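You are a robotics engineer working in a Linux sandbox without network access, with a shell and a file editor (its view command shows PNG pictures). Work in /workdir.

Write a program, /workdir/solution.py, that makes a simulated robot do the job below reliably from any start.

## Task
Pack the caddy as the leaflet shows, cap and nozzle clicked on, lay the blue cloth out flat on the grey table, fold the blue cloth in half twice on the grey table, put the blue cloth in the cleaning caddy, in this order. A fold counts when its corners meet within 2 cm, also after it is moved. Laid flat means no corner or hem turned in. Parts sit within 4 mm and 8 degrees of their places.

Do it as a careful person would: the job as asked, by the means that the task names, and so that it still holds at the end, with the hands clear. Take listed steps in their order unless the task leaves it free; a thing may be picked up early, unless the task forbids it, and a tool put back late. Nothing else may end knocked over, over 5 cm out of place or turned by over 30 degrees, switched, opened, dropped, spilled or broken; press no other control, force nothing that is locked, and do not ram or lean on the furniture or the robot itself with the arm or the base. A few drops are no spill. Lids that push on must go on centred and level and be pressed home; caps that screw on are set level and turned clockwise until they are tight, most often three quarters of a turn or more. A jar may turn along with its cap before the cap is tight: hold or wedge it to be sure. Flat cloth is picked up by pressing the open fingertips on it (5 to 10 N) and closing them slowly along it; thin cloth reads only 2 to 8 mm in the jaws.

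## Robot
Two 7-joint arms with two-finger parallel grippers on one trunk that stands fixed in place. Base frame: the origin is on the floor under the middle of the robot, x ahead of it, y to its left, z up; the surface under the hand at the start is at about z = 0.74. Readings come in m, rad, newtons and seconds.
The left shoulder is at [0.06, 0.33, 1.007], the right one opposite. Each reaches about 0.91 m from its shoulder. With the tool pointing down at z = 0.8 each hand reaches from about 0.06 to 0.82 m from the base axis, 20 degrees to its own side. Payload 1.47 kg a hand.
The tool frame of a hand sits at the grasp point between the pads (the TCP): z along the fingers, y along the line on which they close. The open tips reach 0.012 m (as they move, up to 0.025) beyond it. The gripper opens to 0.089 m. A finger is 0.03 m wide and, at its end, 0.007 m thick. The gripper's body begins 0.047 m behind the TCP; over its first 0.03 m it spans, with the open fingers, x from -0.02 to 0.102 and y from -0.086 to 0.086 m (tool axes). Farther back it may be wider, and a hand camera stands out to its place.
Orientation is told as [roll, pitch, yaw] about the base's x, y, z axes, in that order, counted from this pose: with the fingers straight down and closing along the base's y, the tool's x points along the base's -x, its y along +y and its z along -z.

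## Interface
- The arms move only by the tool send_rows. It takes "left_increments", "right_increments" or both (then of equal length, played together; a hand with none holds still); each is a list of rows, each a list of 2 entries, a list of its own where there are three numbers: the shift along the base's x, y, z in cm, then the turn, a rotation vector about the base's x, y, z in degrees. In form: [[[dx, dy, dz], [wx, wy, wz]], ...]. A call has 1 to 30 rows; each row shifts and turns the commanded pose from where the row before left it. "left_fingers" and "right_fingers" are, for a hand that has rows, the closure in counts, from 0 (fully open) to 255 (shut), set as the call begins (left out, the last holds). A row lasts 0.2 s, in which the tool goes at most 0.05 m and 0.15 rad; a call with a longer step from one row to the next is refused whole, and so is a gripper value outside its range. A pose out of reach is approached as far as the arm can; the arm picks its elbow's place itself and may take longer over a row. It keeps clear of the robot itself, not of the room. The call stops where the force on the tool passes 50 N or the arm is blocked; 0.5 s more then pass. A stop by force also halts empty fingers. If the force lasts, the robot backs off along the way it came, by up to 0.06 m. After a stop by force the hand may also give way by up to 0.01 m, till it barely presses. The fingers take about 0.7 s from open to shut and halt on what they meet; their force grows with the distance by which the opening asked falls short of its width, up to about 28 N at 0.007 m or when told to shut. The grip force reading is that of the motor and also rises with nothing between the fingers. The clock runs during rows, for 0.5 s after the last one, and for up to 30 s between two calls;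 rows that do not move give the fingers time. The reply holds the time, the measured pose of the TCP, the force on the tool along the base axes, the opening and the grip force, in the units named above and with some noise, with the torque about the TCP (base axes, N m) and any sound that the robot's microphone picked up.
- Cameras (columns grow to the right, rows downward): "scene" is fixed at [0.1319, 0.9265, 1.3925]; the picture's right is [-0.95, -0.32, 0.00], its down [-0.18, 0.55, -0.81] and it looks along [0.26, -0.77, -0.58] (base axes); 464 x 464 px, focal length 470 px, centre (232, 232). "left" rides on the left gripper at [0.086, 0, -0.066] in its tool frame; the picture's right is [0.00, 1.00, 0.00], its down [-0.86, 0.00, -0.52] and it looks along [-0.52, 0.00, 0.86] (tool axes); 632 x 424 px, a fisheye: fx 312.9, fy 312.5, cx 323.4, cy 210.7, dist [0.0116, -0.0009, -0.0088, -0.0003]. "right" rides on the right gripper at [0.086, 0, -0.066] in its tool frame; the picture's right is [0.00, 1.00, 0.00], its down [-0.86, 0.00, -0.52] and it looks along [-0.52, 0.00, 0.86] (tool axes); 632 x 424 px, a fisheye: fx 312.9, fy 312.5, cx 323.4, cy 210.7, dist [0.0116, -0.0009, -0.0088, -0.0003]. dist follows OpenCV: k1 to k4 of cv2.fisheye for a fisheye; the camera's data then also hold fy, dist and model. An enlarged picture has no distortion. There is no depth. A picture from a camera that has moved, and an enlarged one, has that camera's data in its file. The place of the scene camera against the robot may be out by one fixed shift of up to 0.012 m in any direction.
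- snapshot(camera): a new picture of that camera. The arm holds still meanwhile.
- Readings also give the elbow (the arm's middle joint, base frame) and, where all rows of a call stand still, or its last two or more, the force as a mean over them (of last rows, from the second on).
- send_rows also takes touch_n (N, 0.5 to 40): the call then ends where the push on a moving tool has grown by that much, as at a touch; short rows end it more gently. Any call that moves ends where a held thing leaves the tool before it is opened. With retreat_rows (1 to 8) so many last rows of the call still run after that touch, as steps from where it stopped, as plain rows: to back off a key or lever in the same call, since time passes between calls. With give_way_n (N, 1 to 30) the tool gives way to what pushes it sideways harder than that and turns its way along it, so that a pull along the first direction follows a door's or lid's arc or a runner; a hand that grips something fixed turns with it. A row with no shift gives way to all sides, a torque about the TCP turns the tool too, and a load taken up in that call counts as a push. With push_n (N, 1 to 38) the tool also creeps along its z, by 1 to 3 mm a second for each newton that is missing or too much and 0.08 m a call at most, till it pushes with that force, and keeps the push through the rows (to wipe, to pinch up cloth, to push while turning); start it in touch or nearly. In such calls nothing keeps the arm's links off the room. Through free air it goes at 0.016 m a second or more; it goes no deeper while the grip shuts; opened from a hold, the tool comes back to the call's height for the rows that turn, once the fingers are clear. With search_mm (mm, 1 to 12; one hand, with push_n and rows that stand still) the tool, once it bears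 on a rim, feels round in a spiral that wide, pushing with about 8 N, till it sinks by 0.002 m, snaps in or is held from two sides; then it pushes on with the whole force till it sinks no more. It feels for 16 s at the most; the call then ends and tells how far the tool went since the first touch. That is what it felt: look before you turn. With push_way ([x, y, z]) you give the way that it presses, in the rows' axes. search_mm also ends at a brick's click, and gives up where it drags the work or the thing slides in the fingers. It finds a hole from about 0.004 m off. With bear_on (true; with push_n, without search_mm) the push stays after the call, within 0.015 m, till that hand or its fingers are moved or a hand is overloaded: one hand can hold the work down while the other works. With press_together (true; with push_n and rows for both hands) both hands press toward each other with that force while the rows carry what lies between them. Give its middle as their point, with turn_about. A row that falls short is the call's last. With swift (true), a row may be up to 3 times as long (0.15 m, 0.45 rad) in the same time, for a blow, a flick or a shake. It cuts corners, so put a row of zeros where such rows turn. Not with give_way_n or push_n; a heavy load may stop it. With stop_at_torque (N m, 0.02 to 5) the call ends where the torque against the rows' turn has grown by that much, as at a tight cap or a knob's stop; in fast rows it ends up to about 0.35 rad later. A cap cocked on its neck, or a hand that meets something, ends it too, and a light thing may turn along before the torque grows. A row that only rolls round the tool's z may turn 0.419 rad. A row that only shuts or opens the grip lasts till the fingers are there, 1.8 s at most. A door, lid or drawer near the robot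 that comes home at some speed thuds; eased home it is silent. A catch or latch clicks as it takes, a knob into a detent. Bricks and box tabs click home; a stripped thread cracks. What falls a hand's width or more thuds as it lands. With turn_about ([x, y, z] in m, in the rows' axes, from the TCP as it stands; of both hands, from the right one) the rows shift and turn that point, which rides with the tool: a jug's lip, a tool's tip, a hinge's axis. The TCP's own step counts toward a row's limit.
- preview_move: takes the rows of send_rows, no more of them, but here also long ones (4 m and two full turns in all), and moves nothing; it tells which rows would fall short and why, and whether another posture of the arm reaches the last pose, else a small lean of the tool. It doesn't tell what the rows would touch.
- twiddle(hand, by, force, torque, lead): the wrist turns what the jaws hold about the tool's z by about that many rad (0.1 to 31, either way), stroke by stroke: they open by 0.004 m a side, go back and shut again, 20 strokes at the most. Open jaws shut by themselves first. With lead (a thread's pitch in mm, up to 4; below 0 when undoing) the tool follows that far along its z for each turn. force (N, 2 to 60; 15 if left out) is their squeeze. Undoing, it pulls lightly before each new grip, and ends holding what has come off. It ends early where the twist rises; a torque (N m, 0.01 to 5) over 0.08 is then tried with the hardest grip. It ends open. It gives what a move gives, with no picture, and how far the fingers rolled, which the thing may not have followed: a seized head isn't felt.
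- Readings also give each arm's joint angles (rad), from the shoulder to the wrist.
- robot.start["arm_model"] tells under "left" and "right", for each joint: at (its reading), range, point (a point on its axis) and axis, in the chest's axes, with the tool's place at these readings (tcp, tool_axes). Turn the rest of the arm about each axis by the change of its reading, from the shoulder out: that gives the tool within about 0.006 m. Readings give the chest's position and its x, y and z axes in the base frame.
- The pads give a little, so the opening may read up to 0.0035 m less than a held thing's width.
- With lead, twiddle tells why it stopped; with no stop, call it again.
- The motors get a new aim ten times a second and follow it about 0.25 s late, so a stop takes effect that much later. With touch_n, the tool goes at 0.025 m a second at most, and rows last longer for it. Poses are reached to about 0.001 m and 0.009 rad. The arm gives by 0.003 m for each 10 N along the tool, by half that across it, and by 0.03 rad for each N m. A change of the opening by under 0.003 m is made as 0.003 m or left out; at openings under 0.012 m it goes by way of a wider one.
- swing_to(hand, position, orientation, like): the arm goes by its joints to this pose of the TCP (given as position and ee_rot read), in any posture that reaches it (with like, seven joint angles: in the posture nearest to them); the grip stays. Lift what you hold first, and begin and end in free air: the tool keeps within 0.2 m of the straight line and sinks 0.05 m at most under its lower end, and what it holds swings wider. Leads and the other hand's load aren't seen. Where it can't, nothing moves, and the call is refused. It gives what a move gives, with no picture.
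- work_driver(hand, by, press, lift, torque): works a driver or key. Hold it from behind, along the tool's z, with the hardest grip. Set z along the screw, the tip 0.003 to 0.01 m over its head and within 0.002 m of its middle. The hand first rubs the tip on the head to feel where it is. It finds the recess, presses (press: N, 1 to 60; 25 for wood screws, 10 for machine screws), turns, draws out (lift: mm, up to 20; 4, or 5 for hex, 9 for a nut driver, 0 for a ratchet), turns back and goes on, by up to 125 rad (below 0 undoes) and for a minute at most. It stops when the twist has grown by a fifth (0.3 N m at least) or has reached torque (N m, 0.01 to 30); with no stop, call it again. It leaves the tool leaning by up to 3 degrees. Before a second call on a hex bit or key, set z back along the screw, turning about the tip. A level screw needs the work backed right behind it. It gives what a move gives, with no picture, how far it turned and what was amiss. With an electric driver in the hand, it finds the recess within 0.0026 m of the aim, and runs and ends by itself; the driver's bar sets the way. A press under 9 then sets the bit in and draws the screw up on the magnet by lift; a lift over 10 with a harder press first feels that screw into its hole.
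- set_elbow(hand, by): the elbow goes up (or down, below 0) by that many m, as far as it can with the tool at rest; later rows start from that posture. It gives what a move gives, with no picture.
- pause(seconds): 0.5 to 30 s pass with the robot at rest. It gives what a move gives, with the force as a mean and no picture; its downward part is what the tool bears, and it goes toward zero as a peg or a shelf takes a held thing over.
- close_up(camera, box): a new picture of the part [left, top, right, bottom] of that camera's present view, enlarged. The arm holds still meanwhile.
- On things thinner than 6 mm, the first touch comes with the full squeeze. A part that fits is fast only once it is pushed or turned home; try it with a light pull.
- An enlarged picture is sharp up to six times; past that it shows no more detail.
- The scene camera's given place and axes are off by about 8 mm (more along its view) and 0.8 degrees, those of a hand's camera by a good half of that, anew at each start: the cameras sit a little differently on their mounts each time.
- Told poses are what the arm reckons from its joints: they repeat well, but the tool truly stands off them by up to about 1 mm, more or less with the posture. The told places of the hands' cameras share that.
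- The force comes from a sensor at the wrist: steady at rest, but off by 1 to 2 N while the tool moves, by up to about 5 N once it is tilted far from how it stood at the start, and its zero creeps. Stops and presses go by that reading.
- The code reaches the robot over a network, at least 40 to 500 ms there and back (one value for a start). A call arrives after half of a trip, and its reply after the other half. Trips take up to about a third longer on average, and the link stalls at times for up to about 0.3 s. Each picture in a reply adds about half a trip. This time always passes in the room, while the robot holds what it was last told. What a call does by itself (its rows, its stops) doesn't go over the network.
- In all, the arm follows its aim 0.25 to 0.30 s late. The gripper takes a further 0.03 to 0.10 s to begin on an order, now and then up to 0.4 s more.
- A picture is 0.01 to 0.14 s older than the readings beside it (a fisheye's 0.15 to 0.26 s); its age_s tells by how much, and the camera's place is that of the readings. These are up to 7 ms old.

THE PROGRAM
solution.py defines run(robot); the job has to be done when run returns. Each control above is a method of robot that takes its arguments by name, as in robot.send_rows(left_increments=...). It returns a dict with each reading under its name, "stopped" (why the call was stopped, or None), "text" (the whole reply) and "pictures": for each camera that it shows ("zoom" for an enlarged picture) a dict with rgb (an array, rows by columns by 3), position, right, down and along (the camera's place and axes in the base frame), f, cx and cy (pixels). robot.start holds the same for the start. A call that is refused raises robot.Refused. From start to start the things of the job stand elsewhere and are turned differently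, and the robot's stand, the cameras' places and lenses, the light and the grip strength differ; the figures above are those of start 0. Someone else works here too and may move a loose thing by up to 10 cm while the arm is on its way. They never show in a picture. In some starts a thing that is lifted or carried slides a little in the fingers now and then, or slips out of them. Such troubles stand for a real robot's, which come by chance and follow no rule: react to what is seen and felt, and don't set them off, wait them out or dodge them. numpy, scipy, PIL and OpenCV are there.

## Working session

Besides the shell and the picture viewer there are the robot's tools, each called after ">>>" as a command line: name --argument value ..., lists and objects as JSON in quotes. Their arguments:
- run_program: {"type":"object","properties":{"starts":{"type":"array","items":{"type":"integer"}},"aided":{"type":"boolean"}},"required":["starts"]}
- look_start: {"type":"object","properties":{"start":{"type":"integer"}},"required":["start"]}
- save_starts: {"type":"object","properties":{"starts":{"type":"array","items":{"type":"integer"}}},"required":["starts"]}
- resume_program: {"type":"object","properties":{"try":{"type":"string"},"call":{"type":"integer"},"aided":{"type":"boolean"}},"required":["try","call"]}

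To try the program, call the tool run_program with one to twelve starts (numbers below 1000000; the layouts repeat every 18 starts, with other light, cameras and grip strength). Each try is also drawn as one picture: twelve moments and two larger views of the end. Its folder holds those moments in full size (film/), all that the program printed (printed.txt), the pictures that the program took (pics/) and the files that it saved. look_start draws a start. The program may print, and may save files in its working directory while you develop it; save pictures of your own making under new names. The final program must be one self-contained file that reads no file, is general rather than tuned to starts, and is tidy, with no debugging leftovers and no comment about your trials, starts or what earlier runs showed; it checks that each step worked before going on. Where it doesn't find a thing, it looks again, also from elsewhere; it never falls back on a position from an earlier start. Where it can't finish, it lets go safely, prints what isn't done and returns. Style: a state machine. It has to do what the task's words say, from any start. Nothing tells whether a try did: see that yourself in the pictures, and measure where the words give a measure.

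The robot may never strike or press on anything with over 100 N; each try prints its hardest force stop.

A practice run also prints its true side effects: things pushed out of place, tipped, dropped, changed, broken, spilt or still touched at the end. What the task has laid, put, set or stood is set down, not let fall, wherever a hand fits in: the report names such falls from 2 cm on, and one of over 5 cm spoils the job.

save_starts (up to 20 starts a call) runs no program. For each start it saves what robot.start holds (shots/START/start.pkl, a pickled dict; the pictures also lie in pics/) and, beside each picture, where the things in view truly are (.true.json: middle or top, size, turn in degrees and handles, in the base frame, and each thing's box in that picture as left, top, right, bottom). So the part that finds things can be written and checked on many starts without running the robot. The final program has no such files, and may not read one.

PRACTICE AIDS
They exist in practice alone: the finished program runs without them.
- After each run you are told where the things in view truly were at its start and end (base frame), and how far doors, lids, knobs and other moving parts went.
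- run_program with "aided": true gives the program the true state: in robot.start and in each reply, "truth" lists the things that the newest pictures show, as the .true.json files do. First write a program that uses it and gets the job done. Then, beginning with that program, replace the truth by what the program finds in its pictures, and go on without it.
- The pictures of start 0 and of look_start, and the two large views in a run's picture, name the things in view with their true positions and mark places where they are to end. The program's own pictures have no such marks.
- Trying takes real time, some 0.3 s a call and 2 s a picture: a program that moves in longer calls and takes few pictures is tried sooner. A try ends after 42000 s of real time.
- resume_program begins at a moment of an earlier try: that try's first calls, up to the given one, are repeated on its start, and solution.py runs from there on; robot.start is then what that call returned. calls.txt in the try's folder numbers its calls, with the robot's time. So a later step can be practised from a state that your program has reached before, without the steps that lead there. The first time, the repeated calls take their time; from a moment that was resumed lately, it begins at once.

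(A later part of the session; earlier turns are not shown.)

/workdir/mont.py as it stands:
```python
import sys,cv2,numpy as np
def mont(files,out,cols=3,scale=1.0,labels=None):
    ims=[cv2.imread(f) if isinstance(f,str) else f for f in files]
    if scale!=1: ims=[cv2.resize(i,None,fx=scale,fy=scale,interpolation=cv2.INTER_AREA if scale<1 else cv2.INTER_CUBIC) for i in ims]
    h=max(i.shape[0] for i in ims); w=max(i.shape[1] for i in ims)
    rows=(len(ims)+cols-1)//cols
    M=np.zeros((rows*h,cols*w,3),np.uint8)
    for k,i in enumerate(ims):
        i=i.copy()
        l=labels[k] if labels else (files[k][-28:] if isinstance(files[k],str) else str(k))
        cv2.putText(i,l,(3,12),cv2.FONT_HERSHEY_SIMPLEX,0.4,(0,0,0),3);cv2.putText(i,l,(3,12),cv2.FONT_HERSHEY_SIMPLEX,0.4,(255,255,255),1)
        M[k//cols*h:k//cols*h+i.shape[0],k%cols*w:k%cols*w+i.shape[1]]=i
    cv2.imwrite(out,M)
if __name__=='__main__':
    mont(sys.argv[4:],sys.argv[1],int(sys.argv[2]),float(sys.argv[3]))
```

```bash
cd /workdir
F=""; for s in 43 16 34 52; do F="$F $(ls runs/011_start$s/pics/*zoom.png | tail -4)"; done; python3 - $F <<'E'
import sys,cv2
sys.path.insert(0,'/workdir')
from mont import mont
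mont([cv2.resize(cv2.imread(f),(300,300),interpolation=cv2.INTER_AREA) for f in sys.argv[1:]],'/workdir/v/a.png',4,1,[f[9:] for f in sys.argv[1:]])
E
for s in 43 16 ; do awk '/miss1/{f=1} f' runs/011_start$s/log.txt | grep -v -E "STOP|sides|TEXT" | sed -E 's/real=[0-9]+ //; s/ F\[[^]]*\]//g; s/, /,/g; s/0\././g; s/ gf [0-9]+//g' | cut -c1-130; done
```

```text
miss1 [-.016  .     .002] [-.024 -.006  .   ]
#25 t=55.4 pressed | l [.4094,.0812,.7662] gap .0403 | r [.2899,.0836,.7659] gap .0403
#26 t=61.3 shut | l [.4088,.0811,.7674] gap .0040 | r [.2913,.0833,.7671] gap .0037
    pinched [[.27,.084,.772],[.263,-.228,.743],[.239,-.233,.743],[.263,.084,.75]] open .48 top .772
    hang [[.269,.052,1.126],[.268,.059,.777],[.245,.063,.772],[.26,.053,1.103]] open .07 top 1.126
#29 t=67.5 over | l [.4075,-.1167,.944] gap .0025 | r [.2875,-.1276,.9341] gap .0037
    over [[.267,-.126,.939],[.261,.019,.741],[.239,.045,.741],[.259,-.127,.917]] open .27 top .939
#30 t=7.2 down | l [.3938,.0012,.7983] gap .0025 | r [.2735,-.0099,.7973] gap .0037
    held [[.253,-.008,.802],[.261,.019,.741],[.239,.045,.741],[.246,-.01,.78]] open .28 top .802
    FOLD2 [[.253,.04,.752],[.26,.019,.741],[.238,.045,.741],[.231,.036,.746]] open .28 top .773
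spread2 .0341 centre [ .0855 -.078   .001 ]
entry [-.8192 -.5735  .    ] 1.2894529944316377
#38 t=84.4 pressed | r [.3309,-.1073,.7657] gap .0505
#39 t=86.5 shut | r [.3325,-.106,.768] gap .0124
    pinched [[.258,.026,.752],[.264,.007,.741],[.242,.033,.741],[.235,.022,.746]] open .24 top .77
#40 t=89.3 up | r [.3308,-.0381,1.0143] gap .0115
    up [[.301,-.023,.843],[.292,-.069,.817],[.392,.028,.743],[.309,.025,.741]] open .14 top 1.01
#43 t=97.8 in | r [.4095,-.5561,.7999] gap .0115
    in [[.464,-.418,.746],[.521,-.431,.746],[.673,-.48,.743],[.656,-.419,.742]] open .27 top .805
    END [[.463,-.417,.746],[.521,-.43,.746],[.673,-.48,.743],[.66,-.42,.745]] open .28 top .803
spread3 .2192 centre [.072 .032 .018]
miss1 [ .013 -.007 -.001] [ .002 -.016 -.001]
#25 t=58.2 pressed | l [.4417,-.0289,.7633] gap .0600 | r [.3192,-.0314,.7638] gap .0600
#26 t=64.1 shut | l [.4422,-.0298,.7674] gap .0076 | r [.3213,-.0308,.7714] gap .0076
    pinched [[.304,.13,.742],[.302,-.174,.742],[.303,-.191,.741],[.315,.124,.741]] open .44 top .765
#27 t=68.4 hang | l [.438,.1116,.9423] gap .0024 | r [.3158,.107,.9415] gap .0048
    hang [[.292,.101,.759],[.303,.083,.77],[.304,.081,.755],[.307,.099,.757]] open .08 top .935
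#29 t=72.2 down | l [.4414,-.0683,.7944] gap .0024 | r [.3198,-.0717,.7952] gap .0048
    held [[.293,.079,.741],[.304,.023,.741],[.301,.041,.741],[.305,.078,.741]] open .23 top .789
    FOLD2 [[.292,.079,.741],[.304,.023,.741],[.301,.041,.741],[.305,.077,.741]] open .27 top .766
spread2 .0573 centre [ .0815 -.066   .004 ]
entry [-.7835 -.6214  .    ] 1.2956406787374897
#37 t=87.9 pressed | r [.3831,-.0747,.7659] gap .0504
#38 t=9.1 shut | r [.3847,-.074,.7682] gap .0120
    pinched [[.294,.061,.742],[.305,.019,.741],[.303,.037,.741],[.307,.073,.741]] open .23 top .768
#39 t=93.0 up | r [.3808,-.0058,1.0144] gap .0100
    up [[.369,.001,.811],[.319,-.027,.827],[.437,-.018,.741],[.443,.035,.741]] open .12 top 1.006
#42 t=10.5 in | r [.4335,-.5034,.7997] gap .0100
    in [[.551,-.388,.779],[.513,-.363,.771],[.576,-.336,.758],[.647,-.42,.741]] open .28 top .793
    END [[.551,-.387,.78],[.513,-.362,.769],[.575,-.335,.755],[.647,-.42,.741]] open .29 top .792
spread3 .146 centre [.056 .026 .017]
```

View /workdir/v/a.png

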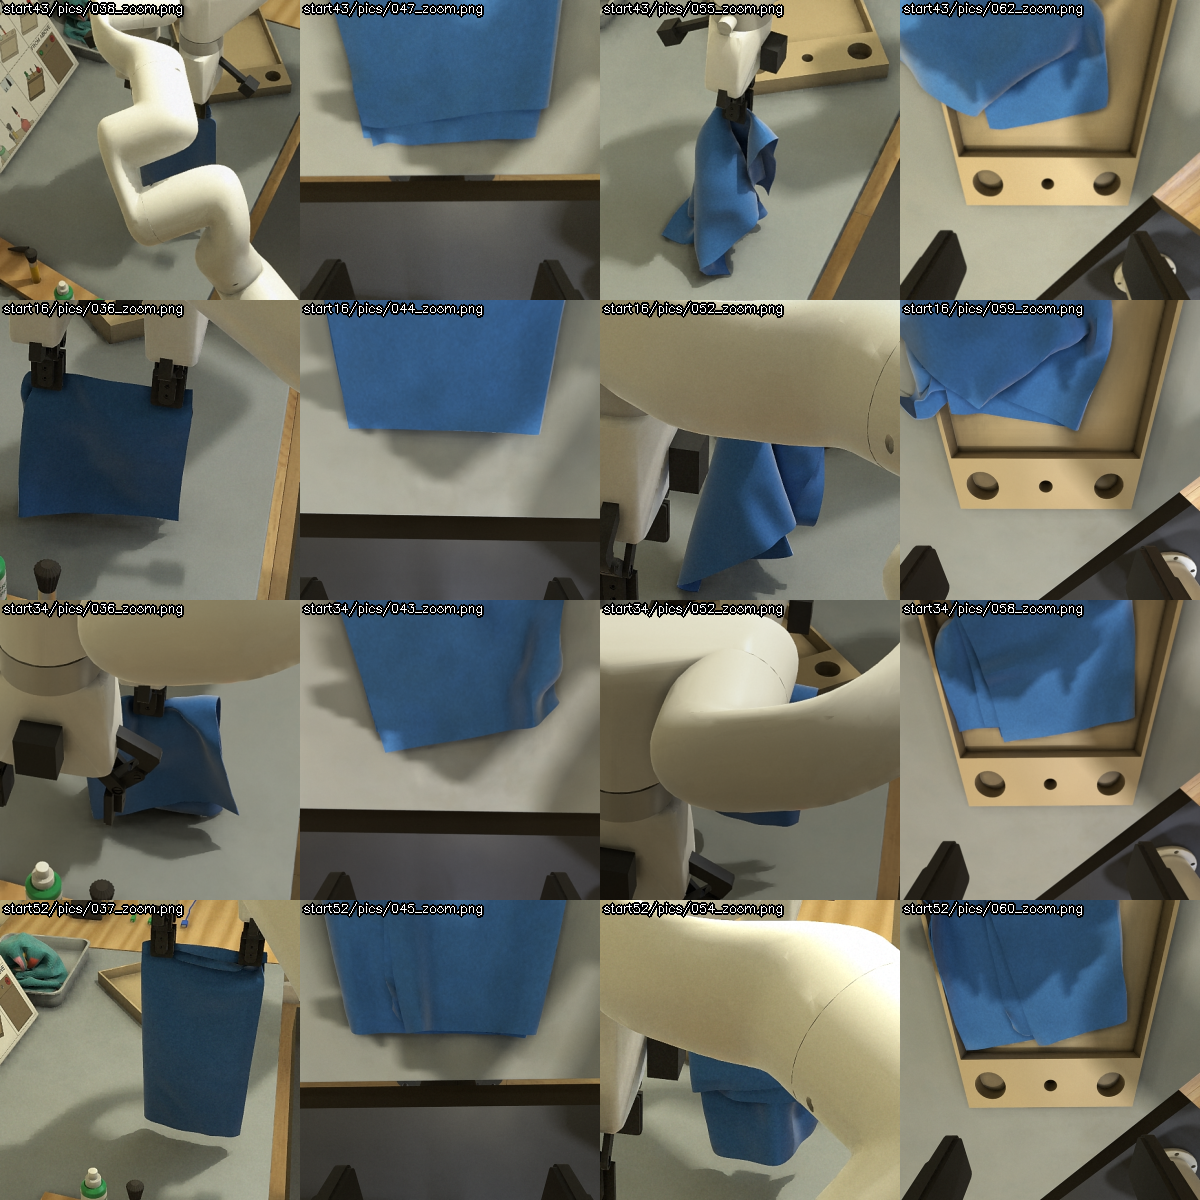

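```bash
cd /workdir && ls && cat src/a_base.py
```

```text
__pycache__
exp
mk.sh
mkx.sh
mont.py
pics
runs
shots
solution.py
src
start0
summ.sh
tab.py
v
import cv2
import numpy as np
from scipy.optimize import least_squares
from scipy.spatial.transform import Rotation

HANDS = ("left", "right")
UP = np.array([0.0, 0.0, 1.0])
TOOL_DOWN = np.diag([-1.0, 1.0, -1.0])
FULL_GAP = 0.0887


# ---------------------------------------------------------------- geometry

def unit(v):
    v = np.asarray(v, float)
    return v / max(np.linalg.norm(v), 1e-12)


def turn(rotvec):
    return cv2.Rodrigues(np.asarray(rotvec, float))[0]


def rotvec(matrix):
    return Rotation.from_matrix(matrix).as_rotvec()


def angle(a, b):
    return float(np.arccos(np.clip(unit(a) @ unit(b), -1.0, 1.0)))


def heading(azimuth):
    return np.array([np.cos(azimuth), np.sin(azimuth), 0.0])


def azimuth_of(v):
    return float(np.arctan2(v[1], v[0]))


def at_height(point, z):
    return np.array([point[0], point[1], z])


def tool_axes(camera_side, lean=0.0):
    """Fingers down with the camera towards that azimuth; a positive lean lifts the camera."""
    x = heading(camera_side)
    return np.column_stack([x, np.cross(-UP, x), -UP]) @ turn([0.0, lean, 0.0])


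def other(hand):
    return "left" if hand == "right" else "right"


# ---------------------------------------------------------------- the arms

class Arm:
    """Kinematics of one arm, from the model that the robot hands out."""

    def __init__(self, start, hand):
        model = start["arm_model"][hand]
        chest, axes = np.array(start["chest position"]), np.array(start["chest axes"])
        self.zero = np.array(model["at"])
        self.limits = np.array(model["range"])
        self.points = np.array(model["point"]) @ axes + chest
        self.axes = np.array([unit(a) for a in np.array(model["axis"]) @ axes])
        self.tcp = np.array(model["tcp"]) @ axes + chest
        self.tool = Rotation.from_matrix((np.array(model["tool_axes"]) @ axes).T).as_matrix()
        self.shoulder = self.points[0]

    def forward(self, q):
        R, t = np.eye(3), np.zeros(3)
        points, axes = np.empty((7, 3)), np.empty((7, 3))
        for i in range(7):
            points[i], axes[i] = R @ self.points[i] + t, R @ self.axes[i]
            R = R @ turn(self.axes[i] * (q[i] - self.zero[i]))
            t = points[i] - R @ self.points[i]
        return R @ self.tcp + t, R @ self.tool, points, axes

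    def solve(self, p, R, seed):
        """Joint angles for a pose, with the elbow kept up; None where it is out of reach."""
        q = np.array(seed, float)
        for _ in range(40):
            tcp, tool, points, axes = self.forward(q)
            error = np.r_[p - tcp, 0.25 * cv2.Rodrigues(R @ tool.T)[0].ravel(), -0.02 * q[2]]
            if np.abs(error[:6]).max() < 3e-4:
                q[6] = (q[6] + np.pi) % (2 * np.pi) - np.pi
                return q
            J = np.vstack([np.cross(axes, tcp - points).T, 0.25 * axes.T, 0.02 * np.eye(7)[2]])
            step = np.linalg.solve(J.T @ J + 2e-4 * np.eye(7), J.T @ error)
            q += step * min(1.0, 0.5 / max(np.abs(step).max(), 1e-9))
            q[:6] = np.clip(q[:6], self.limits[:6, 0] + 0.1, self.limits[:6, 1] - 0.1)
            q[3] = max(q[3], 0.25)
        return None

    def posture(self, p, R):
        """The plain elbow-up posture for a pose."""
        bearing = azimuth_of(p - 0.25 * R[:, 2] - self.shoulder)
        seed = np.array([bearing * np.sign(self.axes[0, 2]), 0.0, 0.0, 1.9, 0.0, 1.2, 0.0])
        _, tool, _, axes = self.forward(seed)
        tilt = np.cross(tool[:, 2], R[:, 2])
        upright = turn(-unit(tilt) * angle(tool[:, 2], R[:, 2])) @ R
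        seed[6] = rotvec(upright @ tool.T) @ axes[6]
        return self.solve(np.asarray(p, float), R, seed)

    def ease(self, p, R):
        """Room left in the tightest joint (rad) at that pose; below zero where it can't be held."""
        q = self.posture(p, R)
        if q is None:
            return -1.0
        return float(np.minimum(q - self.limits[:, 0], self.limits[:, 1] - q).min())


class Body:
    """Moves the two arms and keeps the newest readings."""

    STEP, TURN = 0.048, 0.145

    def __init__(self, robot):
        self.robot = robot
        self.reading = robot.start
        self.arms = {hand: Arm(robot.start, hand) for hand in HANDS}

    def call(self, name, **arguments):
        reply = getattr(self.robot, name)(**arguments)
        if "left_position" in reply:
            self.reading = reply
        return reply

    def pose(self, hand):
        R = Rotation.from_euler("xyz", self.reading[hand + "_ee_rot"]).as_matrix() @ TOOL_DOWN
        return np.array(self.reading[hand + "_position"]), R

    def at(self, hand):
        return np.array(self.reading[hand + "_position"])

    def joints(self, hand):
        return np.array(self.reading[hand + "_joint angles"])

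    def gap(self, hand):
        return self.reading[hand + "_finger_gap"]

    def force(self, hand):
        return np.array(self.reading[hand + "_force"])

    def follow(self, paths, gaps=None, **options):
        """Plays lists of poses, a row each; gaps sets the jaws' openings as it begins."""
        count = max(len(path) for path in paths.values())
        rows = {}
        for hand, path in paths.items():
            poses = [self.pose(hand)] + list(path) + [path[-1]] * (count - len(path))
            rows[hand] = [[(100 * (b[0] - a[0])).tolist(), np.degrees(rotvec(b[1] @ a[1].T)).tolist()]
                          for a, b in zip(poses, poses[1:])]
        for first in range(0, count, 30):
            arguments = {hand + "_increments": rows[hand][first:first + 30] for hand in rows}
            for hand, gap in (gaps or {}).items():
                arguments[hand + "_fingers"] = int(np.clip(round(255 * (1 - gap / FULL_GAP)), 0, 255))
            reply = self.call("send_rows", **arguments, **options)
            if reply["stopped"]:
                break
        return reply

    def line(self, start, end, count):
        swing = rotvec(end[1] @ start[1].T)
        return [(start[0] + s * (end[0] - start[0]), turn(s * swing) @ start[1])
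                for s in np.arange(1, count + 1) / count]

    def rows_needed(self, start, end, step):
        return max(1, int(np.ceil(max(np.linalg.norm(end[0] - start[0]) / step,
                                      np.linalg.norm(rotvec(end[1] @ start[1].T)) / self.TURN))))

    def through(self, routes, step=STEP):
        """Rows along straight legs through the given poses, the hands keeping pace leg by leg."""
        paths = {hand: [] for hand in routes}
        last = {hand: self.pose(hand) for hand in routes}
        for leg in range(max(len(route) for route in routes.values())):
            ends = {hand: route[min(leg, len(route) - 1)] for hand, route in routes.items()}
            ends = {hand: (np.asarray(p, float), last[hand][1] if R is None else R) for hand, (p, R) in ends.items()}
            count = max(self.rows_needed(last[hand], ends[hand], step) for hand in routes)
            for hand in routes:
                paths[hand] += self.line(last[hand], ends[hand], count)
            last = ends
        return paths

    def move(self, hand, p, R=None, gap=None, step=STEP, **options):
        return self.follow(self.through({hand: [(p, R)]}, step), None if gap is None else {hand: gap}, **options)

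    def still(self, hands, rows, gaps=None, **options):
        return self.follow({hand: [self.pose(hand)] * rows for hand in hands}, gaps, **options)

    def way_round(self, hand, p, R, pieces=4):
        """Orientations on the way to a pose that keep the wrist off its stops."""
        arm, now = self.arms[hand], self.joints(hand)
        goal = arm.posture(p, R)
        if goal is None:
            return [pose[1] for pose in self.line(self.pose(hand), (p, R), pieces)]
        return [arm.forward(now + s * (goal - now))[1] for s in np.arange(1, pieces) / pieces] + [R]

    def crossing(self, hand, p, R):
        p, start = np.asarray(p, float), self.pose(hand)[0]
        turns = self.way_round(hand, p, R)
        return [(start + (i + 1) / len(turns) * (p - start), way) for i, way in enumerate(turns)]

    def swing(self, hand, p, R):
        goal = self.arms[hand].posture(p, R)
        orientation = Rotation.from_matrix(R @ TOOL_DOWN).as_euler("xyz")
        self.call("swing_to", hand=hand, position=[float(v) for v in p], orientation=orientation.tolist(),
                  like=goal.tolist())


# ---------------------------------------------------------------- the cameras

class View:
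    """A picture with the geometry of the camera that took it."""

    def __init__(self, picture):
        self.rgb = np.asarray(picture["rgb"], np.uint8)
        self.origin = np.array(picture["position"], float)
        self.axes = np.array([picture["right"], picture["down"], picture["along"]], float)
        self.centre = np.array([picture["cx"], picture["cy"]], float)
        self.focal = np.array([picture["f"], picture.get("fy", picture["f"])], float)
        self.fisheye = np.array(picture["dist"], float) if picture.get("model") == "fisheye" else None

    def bend(self, theta):
        return theta * np.polyval(np.r_[self.fisheye[::-1], 1.0], theta ** 2)

    def pixels(self, points):
        q = (np.asarray(points, float) - self.origin) @ self.axes.T
        if self.fisheye is None:
            flat = q[..., :2] / np.maximum(q[..., 2:], 1e-3)
        else:
            radius = np.maximum(np.linalg.norm(q[..., :2], axis=-1, keepdims=True), 1e-9)
            flat = q[..., :2] / radius * self.bend(np.minimum(np.arctan2(radius, q[..., 2:]), 1.45))
        return self.centre + self.focal * flat

    def rays(self, pixels):
        flat = (np.asarray(pixels, float) - self.centre) / self.focal
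        if self.fisheye is not None:
            radius = np.maximum(np.linalg.norm(flat, axis=-1, keepdims=True), 1e-9)
            theta = radius.copy()
            for _ in range(4):
                theta += radius - self.bend(theta)
            flat = flat / radius * np.tan(np.minimum(theta, 1.5))
        rays = np.concatenate([flat, np.ones_like(flat[..., :1])], axis=-1) @ self.axes
        return rays / np.linalg.norm(rays, axis=-1, keepdims=True)

    def on_level(self, pixels, z):
        rays = self.rays(pixels)
        return self.origin + rays * ((z - self.origin[2]) / np.minimum(rays[..., 2:], -1e-3))
```

```bash
cd /workdir && cat src/dev.py && cat mkx.sh && cat exp/e7.py && cat summ.sh
```

```text
# ---- dev helpers
import time, pickle, traceback
np.set_printoptions(precision=4,suppress=True,linewidth=220)
_LOG=open('log.txt','w'); _T0=time.time(); _N=[0]; _CALLS=[]; _LAST=[None]
def say(*a):
    print(*a,file=_LOG); _LOG.flush()
_call=Body.call
def _logged(self,name,**k):
    r=_call(self,name,**k); _N[0]+=1; _LAST[0]=r
    _CALLS.append((_N[0],name,k,{a:b for a,b in r.items() if a not in('pictures',)},None))
    if r.get('stopped'): say('   #%d %s STOP %s'%(_N[0],name,r['stopped'][:110]))
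    extra=[l for l in r['text'].split('\n') if not l.startswith(('left_','right_','chest','time_s','left joints','right joints','taken')) and 'of its own' not in l and 'stops so far' not in l and l[:40]!=(r.get('stopped') or '')[:40] and l.strip()]
    if extra: say('   #%d %s TEXT %s'%(_N[0],name,' | '.join(extra)[:300]))
    return r
Body.call=_logged
def show(b,tag,hands=HANDS):
    r=b.reading
    say('#%d t=%.1f real=%.0f %s'%(_N[0],r['time_s'],time.time()-_T0,tag),*['| %s %s F%s gap %.4f gf %.0f'%(h[0],r[h+'_position'],r[h+'_force'],r[h+'_finger_gap'],r[h+'_grip_force']) for h in hands])
def truth(name,r=None):
    for t in (r or _LAST[0]).get('truth',[]):
        if t['name']==name and 'centre' in t: return t
def zoom(b,cam,point,half):
    v=View(b.robot.start['pictures'][cam]); u=v.pixels(point)
    if cam!='scene':
        p0,R0=np.array(b.robot.start[cam+'_position']),Rotation.from_euler('xyz',b.robot.start[cam+'_ee_rot']).as_matrix()@TOOL_DOWN
        p,R=b.pose(cam); u=v.pixels(p0+R0@R.T@(np.asarray(point)-p))
    H,W=v.rgb.shape[:2]; u=np.clip(u,half,[W-half,H-half])
    return b.call('close_up',camera=cam,box=[int(u[0]-half),int(u[1]-half),int(u[0]+half),int(u[1]+half)])
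def dump(): pickle.dump(_CALLS,open('calls.pkl','wb'))
import os
START=int(os.getcwd().split('start')[-1].split('_')[0])
def layout(robot):
    c=truth('blue cloth',robot.start)['centre']
    C=[[0.446,-0.007],[0.441,0.025],[0.444,-0.023],[0.359,-0.024],[0.41,0.029],[0.45,0.09],[0.413,-0.066],[0.484,-0.026],[0.444,-0.012],[0.418,0.067],[0.441,0.042],[0.369,-0.01],[0.493,-0.031],[0.392,-0.056],[0.391,0.142],[0.462,0.008],[0.454,-0.088],[0.444,-0.077]]
    return int(np.argmin(np.linalg.norm(np.array(C)-c[:2],axis=1)))
def run(robot):
    try: experiment(robot)
    except Exception: say(traceback.format_exc()); print(traceback.format_exc()[-300:])
    dump()
#!/bin/bash
cd /workdir; cat src/a_base.py "${@:1:$#-1}" src/dev.py "${@: -1}" > solution.py; python3 -m py_compile solution.py
EDGE={0:(-80,-20),2:(-70,-5),3:(-60,-20),6:(-55,-10),7:(-78,-15),9:(-92,-22),10:(-105,-5),11:(-50,0),12:(-55,5),15:(-92,-25),16:(-60,5),17:(-75,-5)}
YC={0:-.08,2:.02,3:-.04,6:-.03,7:-.06,9:-.03,10:-.1,11:-.07,12:-.02,15:-.04,16:-.03,17:-.1}
VAR={7:(2,.04,1),25:(2,.04,2),9:(2,.05,2),27:(2,.05,1),16:(2,.06,2),34:(2,.06,1),
     43:(1,.02,0),45:(1,.03,0),52:(1,.04,0),15:(1,.02,1),12:(1,.03,1),63:(1,.012,0)}
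def experiment(robot):
    b=Body(robot); s=START%18; method,par,opt=VAR[START]; say('layout',s,VAR[START]); gap,off=.04,.005
    SG={'left':1,'right':-1}; X=np.array([1.,0,0]); Y=np.array([0,1.,0])
    def corners(tag):
        t=truth('blue cloth'); C=np.array(t['own_corners'])
        say('   ',tag,t['own_corners'],'open',t['lies_open'],'top',t['top_z']); return C
    def go(routes,step=.048,gaps=None,**k): return b.follow(b.through(routes,step),gaps,**k)
    def pinch(hs,up=0):
        go({h:[(at_height(b.at(h),.7755+up),None)] for h in hs},0.03)
        go({h:[(at_height(b.at(h),.7675+up),None)]*3 for h in hs},push_n=7); show(b,'pressed',hs)
        b.still(hs,2,{h:0 for h in hs},push_n=7); show(b,'shut',hs)
    def rel(hs,pts,d,step=.03,gaps=None):
        go({h:[(at_height(b.at(h)+t*d,z),None) for t,z in pts] for h in hs},step,gaps)
    def let_go(hs,d):
        go({h:[(b.at(h)+.05*d,None),(b.at(h)+.05*d+[0,0,.03],None)] for h in hs},.025,{h:.05 for h in hs})
    for h,y in(('left',.17),('right',-.22)): b.swing(h,np.array([.42,y,1.0]),tool_axes(0))
    IN={'left':tool_axes(-np.pi/2),'right':tool_axes(np.pi/2)}
    a3,a2=np.radians(EDGE[s]); R={'left':tool_axes(a3),'right':tool_axes(a2)}
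    hs=HANDS; C=np.array(truth('blue cloth',robot.start)['own_corners'])
    for g,f in((.04,.005),(.05,.01),(.06,.01)):
        inn=g/2-f
        P={'left':C[3]+.018*heading(a3)+inn*heading(a3-np.pi/2),'right':C[2]+.018*heading(a2)+inn*heading(a2+np.pi/2)}
        go({h:b.crossing(h,at_height(P[h],.83),R[h]) for h in hs},gaps={h:g for h in hs})
        pinch(hs); hs=[h for h in hs if b.gap(h)<.0005]
        if not hs: break
        go({h:[(b.at(h)+[0,0,.04],None)] for h in hs},gaps={h:.03 for h in hs}); C=corners('retry')
    yc=YC[s]
    go({h:[(b.at(h)+[0,0,.05],None),([.34,yc+SG[h]*.135,1.12],IN[h])] for h in HANDS},gaps={h:0 for h in HANDS}); show(b,'lifted')
    go({h:[([.34,yc+SG[h]*.175,1.12],None)] for h in HANDS},touch_n=2); show(b,'stretched'); corners('hang')
    if min(b.gap(h) for h in HANDS)<0.0003: return
    w=(b.at('left')[1]-b.at('right')[1])/2-.002; xf=.595
    go({h:[([x,yc+SG[h]*w,z],None) for x,z in [(.23,1.12),(.24,1.085),(.29,1.045),(xf-.04,.82),(xf,.804)]] for h in HANDS},.035)
    let_go(HANDS,X)
    C=corners('FLAT'); say('sides',[round(float(np.linalg.norm(C[i]-C[(i+1)%4])),3) for i in range(4)])
    a=.042; inn=gap/2-off; shut={h:0 for h in HANDS}
    def lay_fold(d,z0,ends):
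        # hanging -> bottom half along d, then back
        rel(HANDS,[(0,1.118),(.01,1.085),(.06,1.045),(.20,.915),(.16,.885),(.12,z0+(.085 if opt else .068))],d,.03); show(b,'over'); C=corners('over')
        mid=ends(C); now=(b.at('left')+b.at('right'))/2; t=(mid-now)@d+a; side=at_height(mid-now-((mid-now)@d)*d,0)
        return t,side,C
    if method==1:
        e=unit(at_height(C[1]-C[0],0)); n=np.cross(UP,e)
        P={'left':C[0]+.018*e+inn*n,'right':C[1]-.018*e+inn*n}; R={'left':tool_axes(azimuth_of(e)),'right':tool_axes(azimuth_of(-e))}
        go({h:[(at_height(P[h],.82),R[h])] for h in HANDS},gaps={h:gap for h in HANDS}); pinch(HANDS); corners('pinched')
        w=np.linalg.norm(b.at('left')-b.at('right'))/2; grip=(b.at('left')+b.at('right'))/2-(C[0]+C[1])/2
        go({h:[(b.at(h)+[0,0,.03],None),([.34,yc+SG[h]*w,1.0],IN[h]),([.27,yc+SG[h]*w,1.125],None)] for h in HANDS},.04,shut); corners('hang')
        t,side,C=lay_fold(X,.77,lambda C:(C[2]+C[3])/2)
        e2=unit(at_height(C[2]-C[3],0)); o=np.cross(e2,UP); mid=(C[2]+C[3])/2
        A={h:mid-SG[h]*w*e2-a*o for h in HANDS}
        go({h:[(at_height(A[h]-(.004 if opt else .012)*o,.77+par+.015),None),(at_height(A[h],.77+par),None)] for h in HANDS},.02); show(b,'down'); corners('held')
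        let_go(HANDS,o); pairs=((0,3),(1,2))
    else:
        L,Rr=(C[0]+C[3])/2,(C[1]+C[2])/2; e=unit(at_height(Rr-L,0))
        P={'left':L+.018*e,'right':Rr-.018*e}; R={'left':tool_axes(azimuth_of(e)),'right':tool_axes(azimuth_of(-e))}
        go({h:[(at_height(P[h],.82),R[h])] for h in HANDS},gaps={h:par for h in HANDS}); pinch(HANDS); corners('pinched')
        w=np.linalg.norm(b.at('left')-b.at('right'))/2
        go({h:[(at_height(b.at(h),.94),None),([.27,yc+SG[h]*w,.945],IN[h])] for h in HANDS},.03,shut); show(b,'hang'); corners('hang'); zoom(b,'scene',b.at('left')-[0,0,.08],70)
        rel(HANDS,[(.01,.925),(.03,.905),(.16,.80),(.18,.79)],X,.025); show(b,'down'); corners('held')
        let_go(HANDS,X)
    go({h:[([.38,yc+SG[h]*.19,.93],None)] for h in HANDS},gaps={h:.085 for h in HANDS})
    for h,i in zip(HANDS,(0,1)): zoom(b,h,[.36,yc+SG[h]*.14,.74],130)
    C=corners('FOLD1'); say('miss1',C[3]-C[0],C[2]-C[1])
    A_=(C[1]+C[2])/2; B_=(C[0]+C[3])/2; e=unit(at_height(B_-A_,0)); n=np.cross(e,UP); hs=HANDS
    R={'left':tool_axes(azimuth_of(n)),'right':tool_axes(azimuth_of(-n))}
    def both(P,g):
        go({h:b.crossing(h,at_height(P[h],.90)+([.03,.12,0] if h=='left' else [0,-.03,0]),R[h]) for h in HANDS},gaps={h:g for h in HANDS})
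        go({h:[(at_height(P[h],.84),None),(at_height(P[h],.80),None)] for h in HANDS})
    if method==1:
        E=B_+e*abs((C[0]-C[3])@e)/2; E=E+n*abs((C[0]-C[3])@n)/2
        P={'right':E+.018*n-inn*e,'left':E+.138*n-inn*e}; both(P,gap); pinch(HANDS,.003); C=corners('pinched')
        sh=((C[0]+C[3])/2-b.at('right'))@n
        go({h:[(b.at(h)+[0,0,.03],None),(at_height(b.at(h)-.06*e,1.0),None),(at_height(b.at(h)-.03*e,1.125),None)] for h in HANDS},.04,shut); corners('hang'); zoom(b,'scene',b.at('left')-[0,0,.17],110)
        t,side,C=lay_fold(-e,.778,lambda C:(C[1]+C[2])/2)
        Q=(C[1]+C[2])/2-a*e-sh*n; A={h:Q+b.at(h)-b.at('right') for h in HANDS}
        go({h:[(at_height(A[h]-(.004 if opt else .012)*e,.778+par+.015),None),(at_height(A[h],.778+par),None)] for h in HANDS},.02); show(b,'down'); corners('held')
        let_go(HANDS,e)
    else:
        M=(A_+B_)/2
        if opt==2: both({'right':M+.018*n,'left':M+.140*n},par)
        else:
            hs=['right']; go({'left':[([.42,.33,1.02],None)],'right':b.crossing('right',at_height(M+.08*n,.83),R['left'])},gaps={'right':par})
        pinch(hs,.003); corners('pinched')
        rel(hs,[(0,.94),(.14,.945)],e,.03,{h:0 for h in hs}); show(b,'hang',hs); corners('hang'); zoom(b,'scene',b.at('right')-[0,0,.08],70)
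        rel(hs,[(.01,.925),(.03,.905),(.16,.805),(.18,.795)],-e,.025); show(b,'down',hs); corners('held')
        let_go(hs,-e)
    go({'left':[(b.at('left')+[.02,.04,.12],None),([.42,.33,1.02],None)],'right':[(b.at('right')+[0,-.02,.12],None)]},gaps={h:.085 for h in HANDS})
    c=np.array(truth('blue cloth')['centre']); h='right'
    go({h:b.crossing(h,at_height(c-.12*n,.93),tool_axes(azimuth_of(n)))}); zoom(b,h,c,150)
    C=corners('FOLD2'); say('spread2',round(max(np.linalg.norm((p-q)[:2]) for p in C for q in C),4),'centre',c-C.mean(0))
    g=.05; o=-e; edge=c-.082*e
    cad=np.array(truth('cleaning caddy',robot.start)['centre']); tray=np.array([t for t in robot.start['truth'] if t['name']=='cleaning caddy' and 'top' in t][0]['top'])
    holes=unit(at_height(cad-tray,0)); P=edge-(g/2-.008)*o
    best=None
    for side in(1,-1):
        cam=side*np.cross(o,UP); d=side*np.cross(UP,-holes)
        R0,R1=tool_axes(azimuth_of(cam)),tool_axes(azimuth_of(-holes)); arm=b.arms['right']
        score=min(arm.ease(at_height(P,.77),R0),arm.ease(at_height(tray-.16*d,.93),R1),arm.ease(at_height(tray+.1*d,.8),R1))
        q0,q1=arm.posture(at_height(P,.9),R0),arm.posture(at_height(tray,.9),R1)
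        if score>0: score=min(score,.3)-.05*abs(q0[6]-q1[6])+1
        if best is None or score>best[0]: best=(score,R0,R1,d)
    score,R0,R1,d=best; say('entry',d,score)
    go({h:b.crossing(h,at_height(P,.85),R0)},gaps={h:g}); go({h:[(at_height(P,.81),None)]}); pinch([h],.006); corners('pinched')
    go({h:[(b.at(h)+[0,0,.03],None),(b.at(h)-.07*o+[0,0,.13],None),(b.at(h)-.07*o+[0,0,.25],None)]},.03,{h:0}); show(b,'up',[h]); corners('up')
    zoom(b,'scene',b.at(h)-[0,0,.08],70)
    go({h:b.crossing(h,at_height(tray-.16*d,1.01),R1)},.035)
    go({h:[(at_height(tray-.16*d,.93),None),(at_height(tray-.09*d,.905),None),(at_height(tray+.03*d,.82),None),(at_height(tray+.045*d,.80),None)]},.025); show(b,'in',[h]); corners('in')
    go({h:[(b.at(h)+.03*d,None),(b.at(h)+.035*d+[0,0,.04],None),(b.at(h)+[0,0,.16],None)]},.025,{h:.05})
    go({h:[(at_height(tray+.1*holes,.96),None)]},gaps={h:.088}); zoom(b,h,tray,170)
    C=corners('END'); say('spread3',round(max(np.linalg.norm((p-q)[:2]) for p in C for q in C),4),'centre',np.array(truth('blue cloth')['centre'])-tray)
#!/bin/bash
# summ.sh run starts...
r=$1; shift
for s in "$@"; do echo -n "$s: "; grep -h -E "layout|shut|FLAT|FOLD|END|miss|spread|STOP|TEXT|Error" runs/${r}_start$s/log.txt | grep -v "changed by" | sed -E 's/\| ([lr]) \[[^]]*\] F\[[^]]*\]/\1/g; s/real=[0-9]+ //; s/#[0-9]+ t=[0-9.]+ shut//; s/gap 0.0//g; s/ gf /\//g; s/0\././g' | sed -E 's/(FLAT|FOLD1|FOLD2|END) \[.*\]\]/\1/' | cut -c1-90 | tr '\n' ';' | tr -s ' '; echo; done
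```

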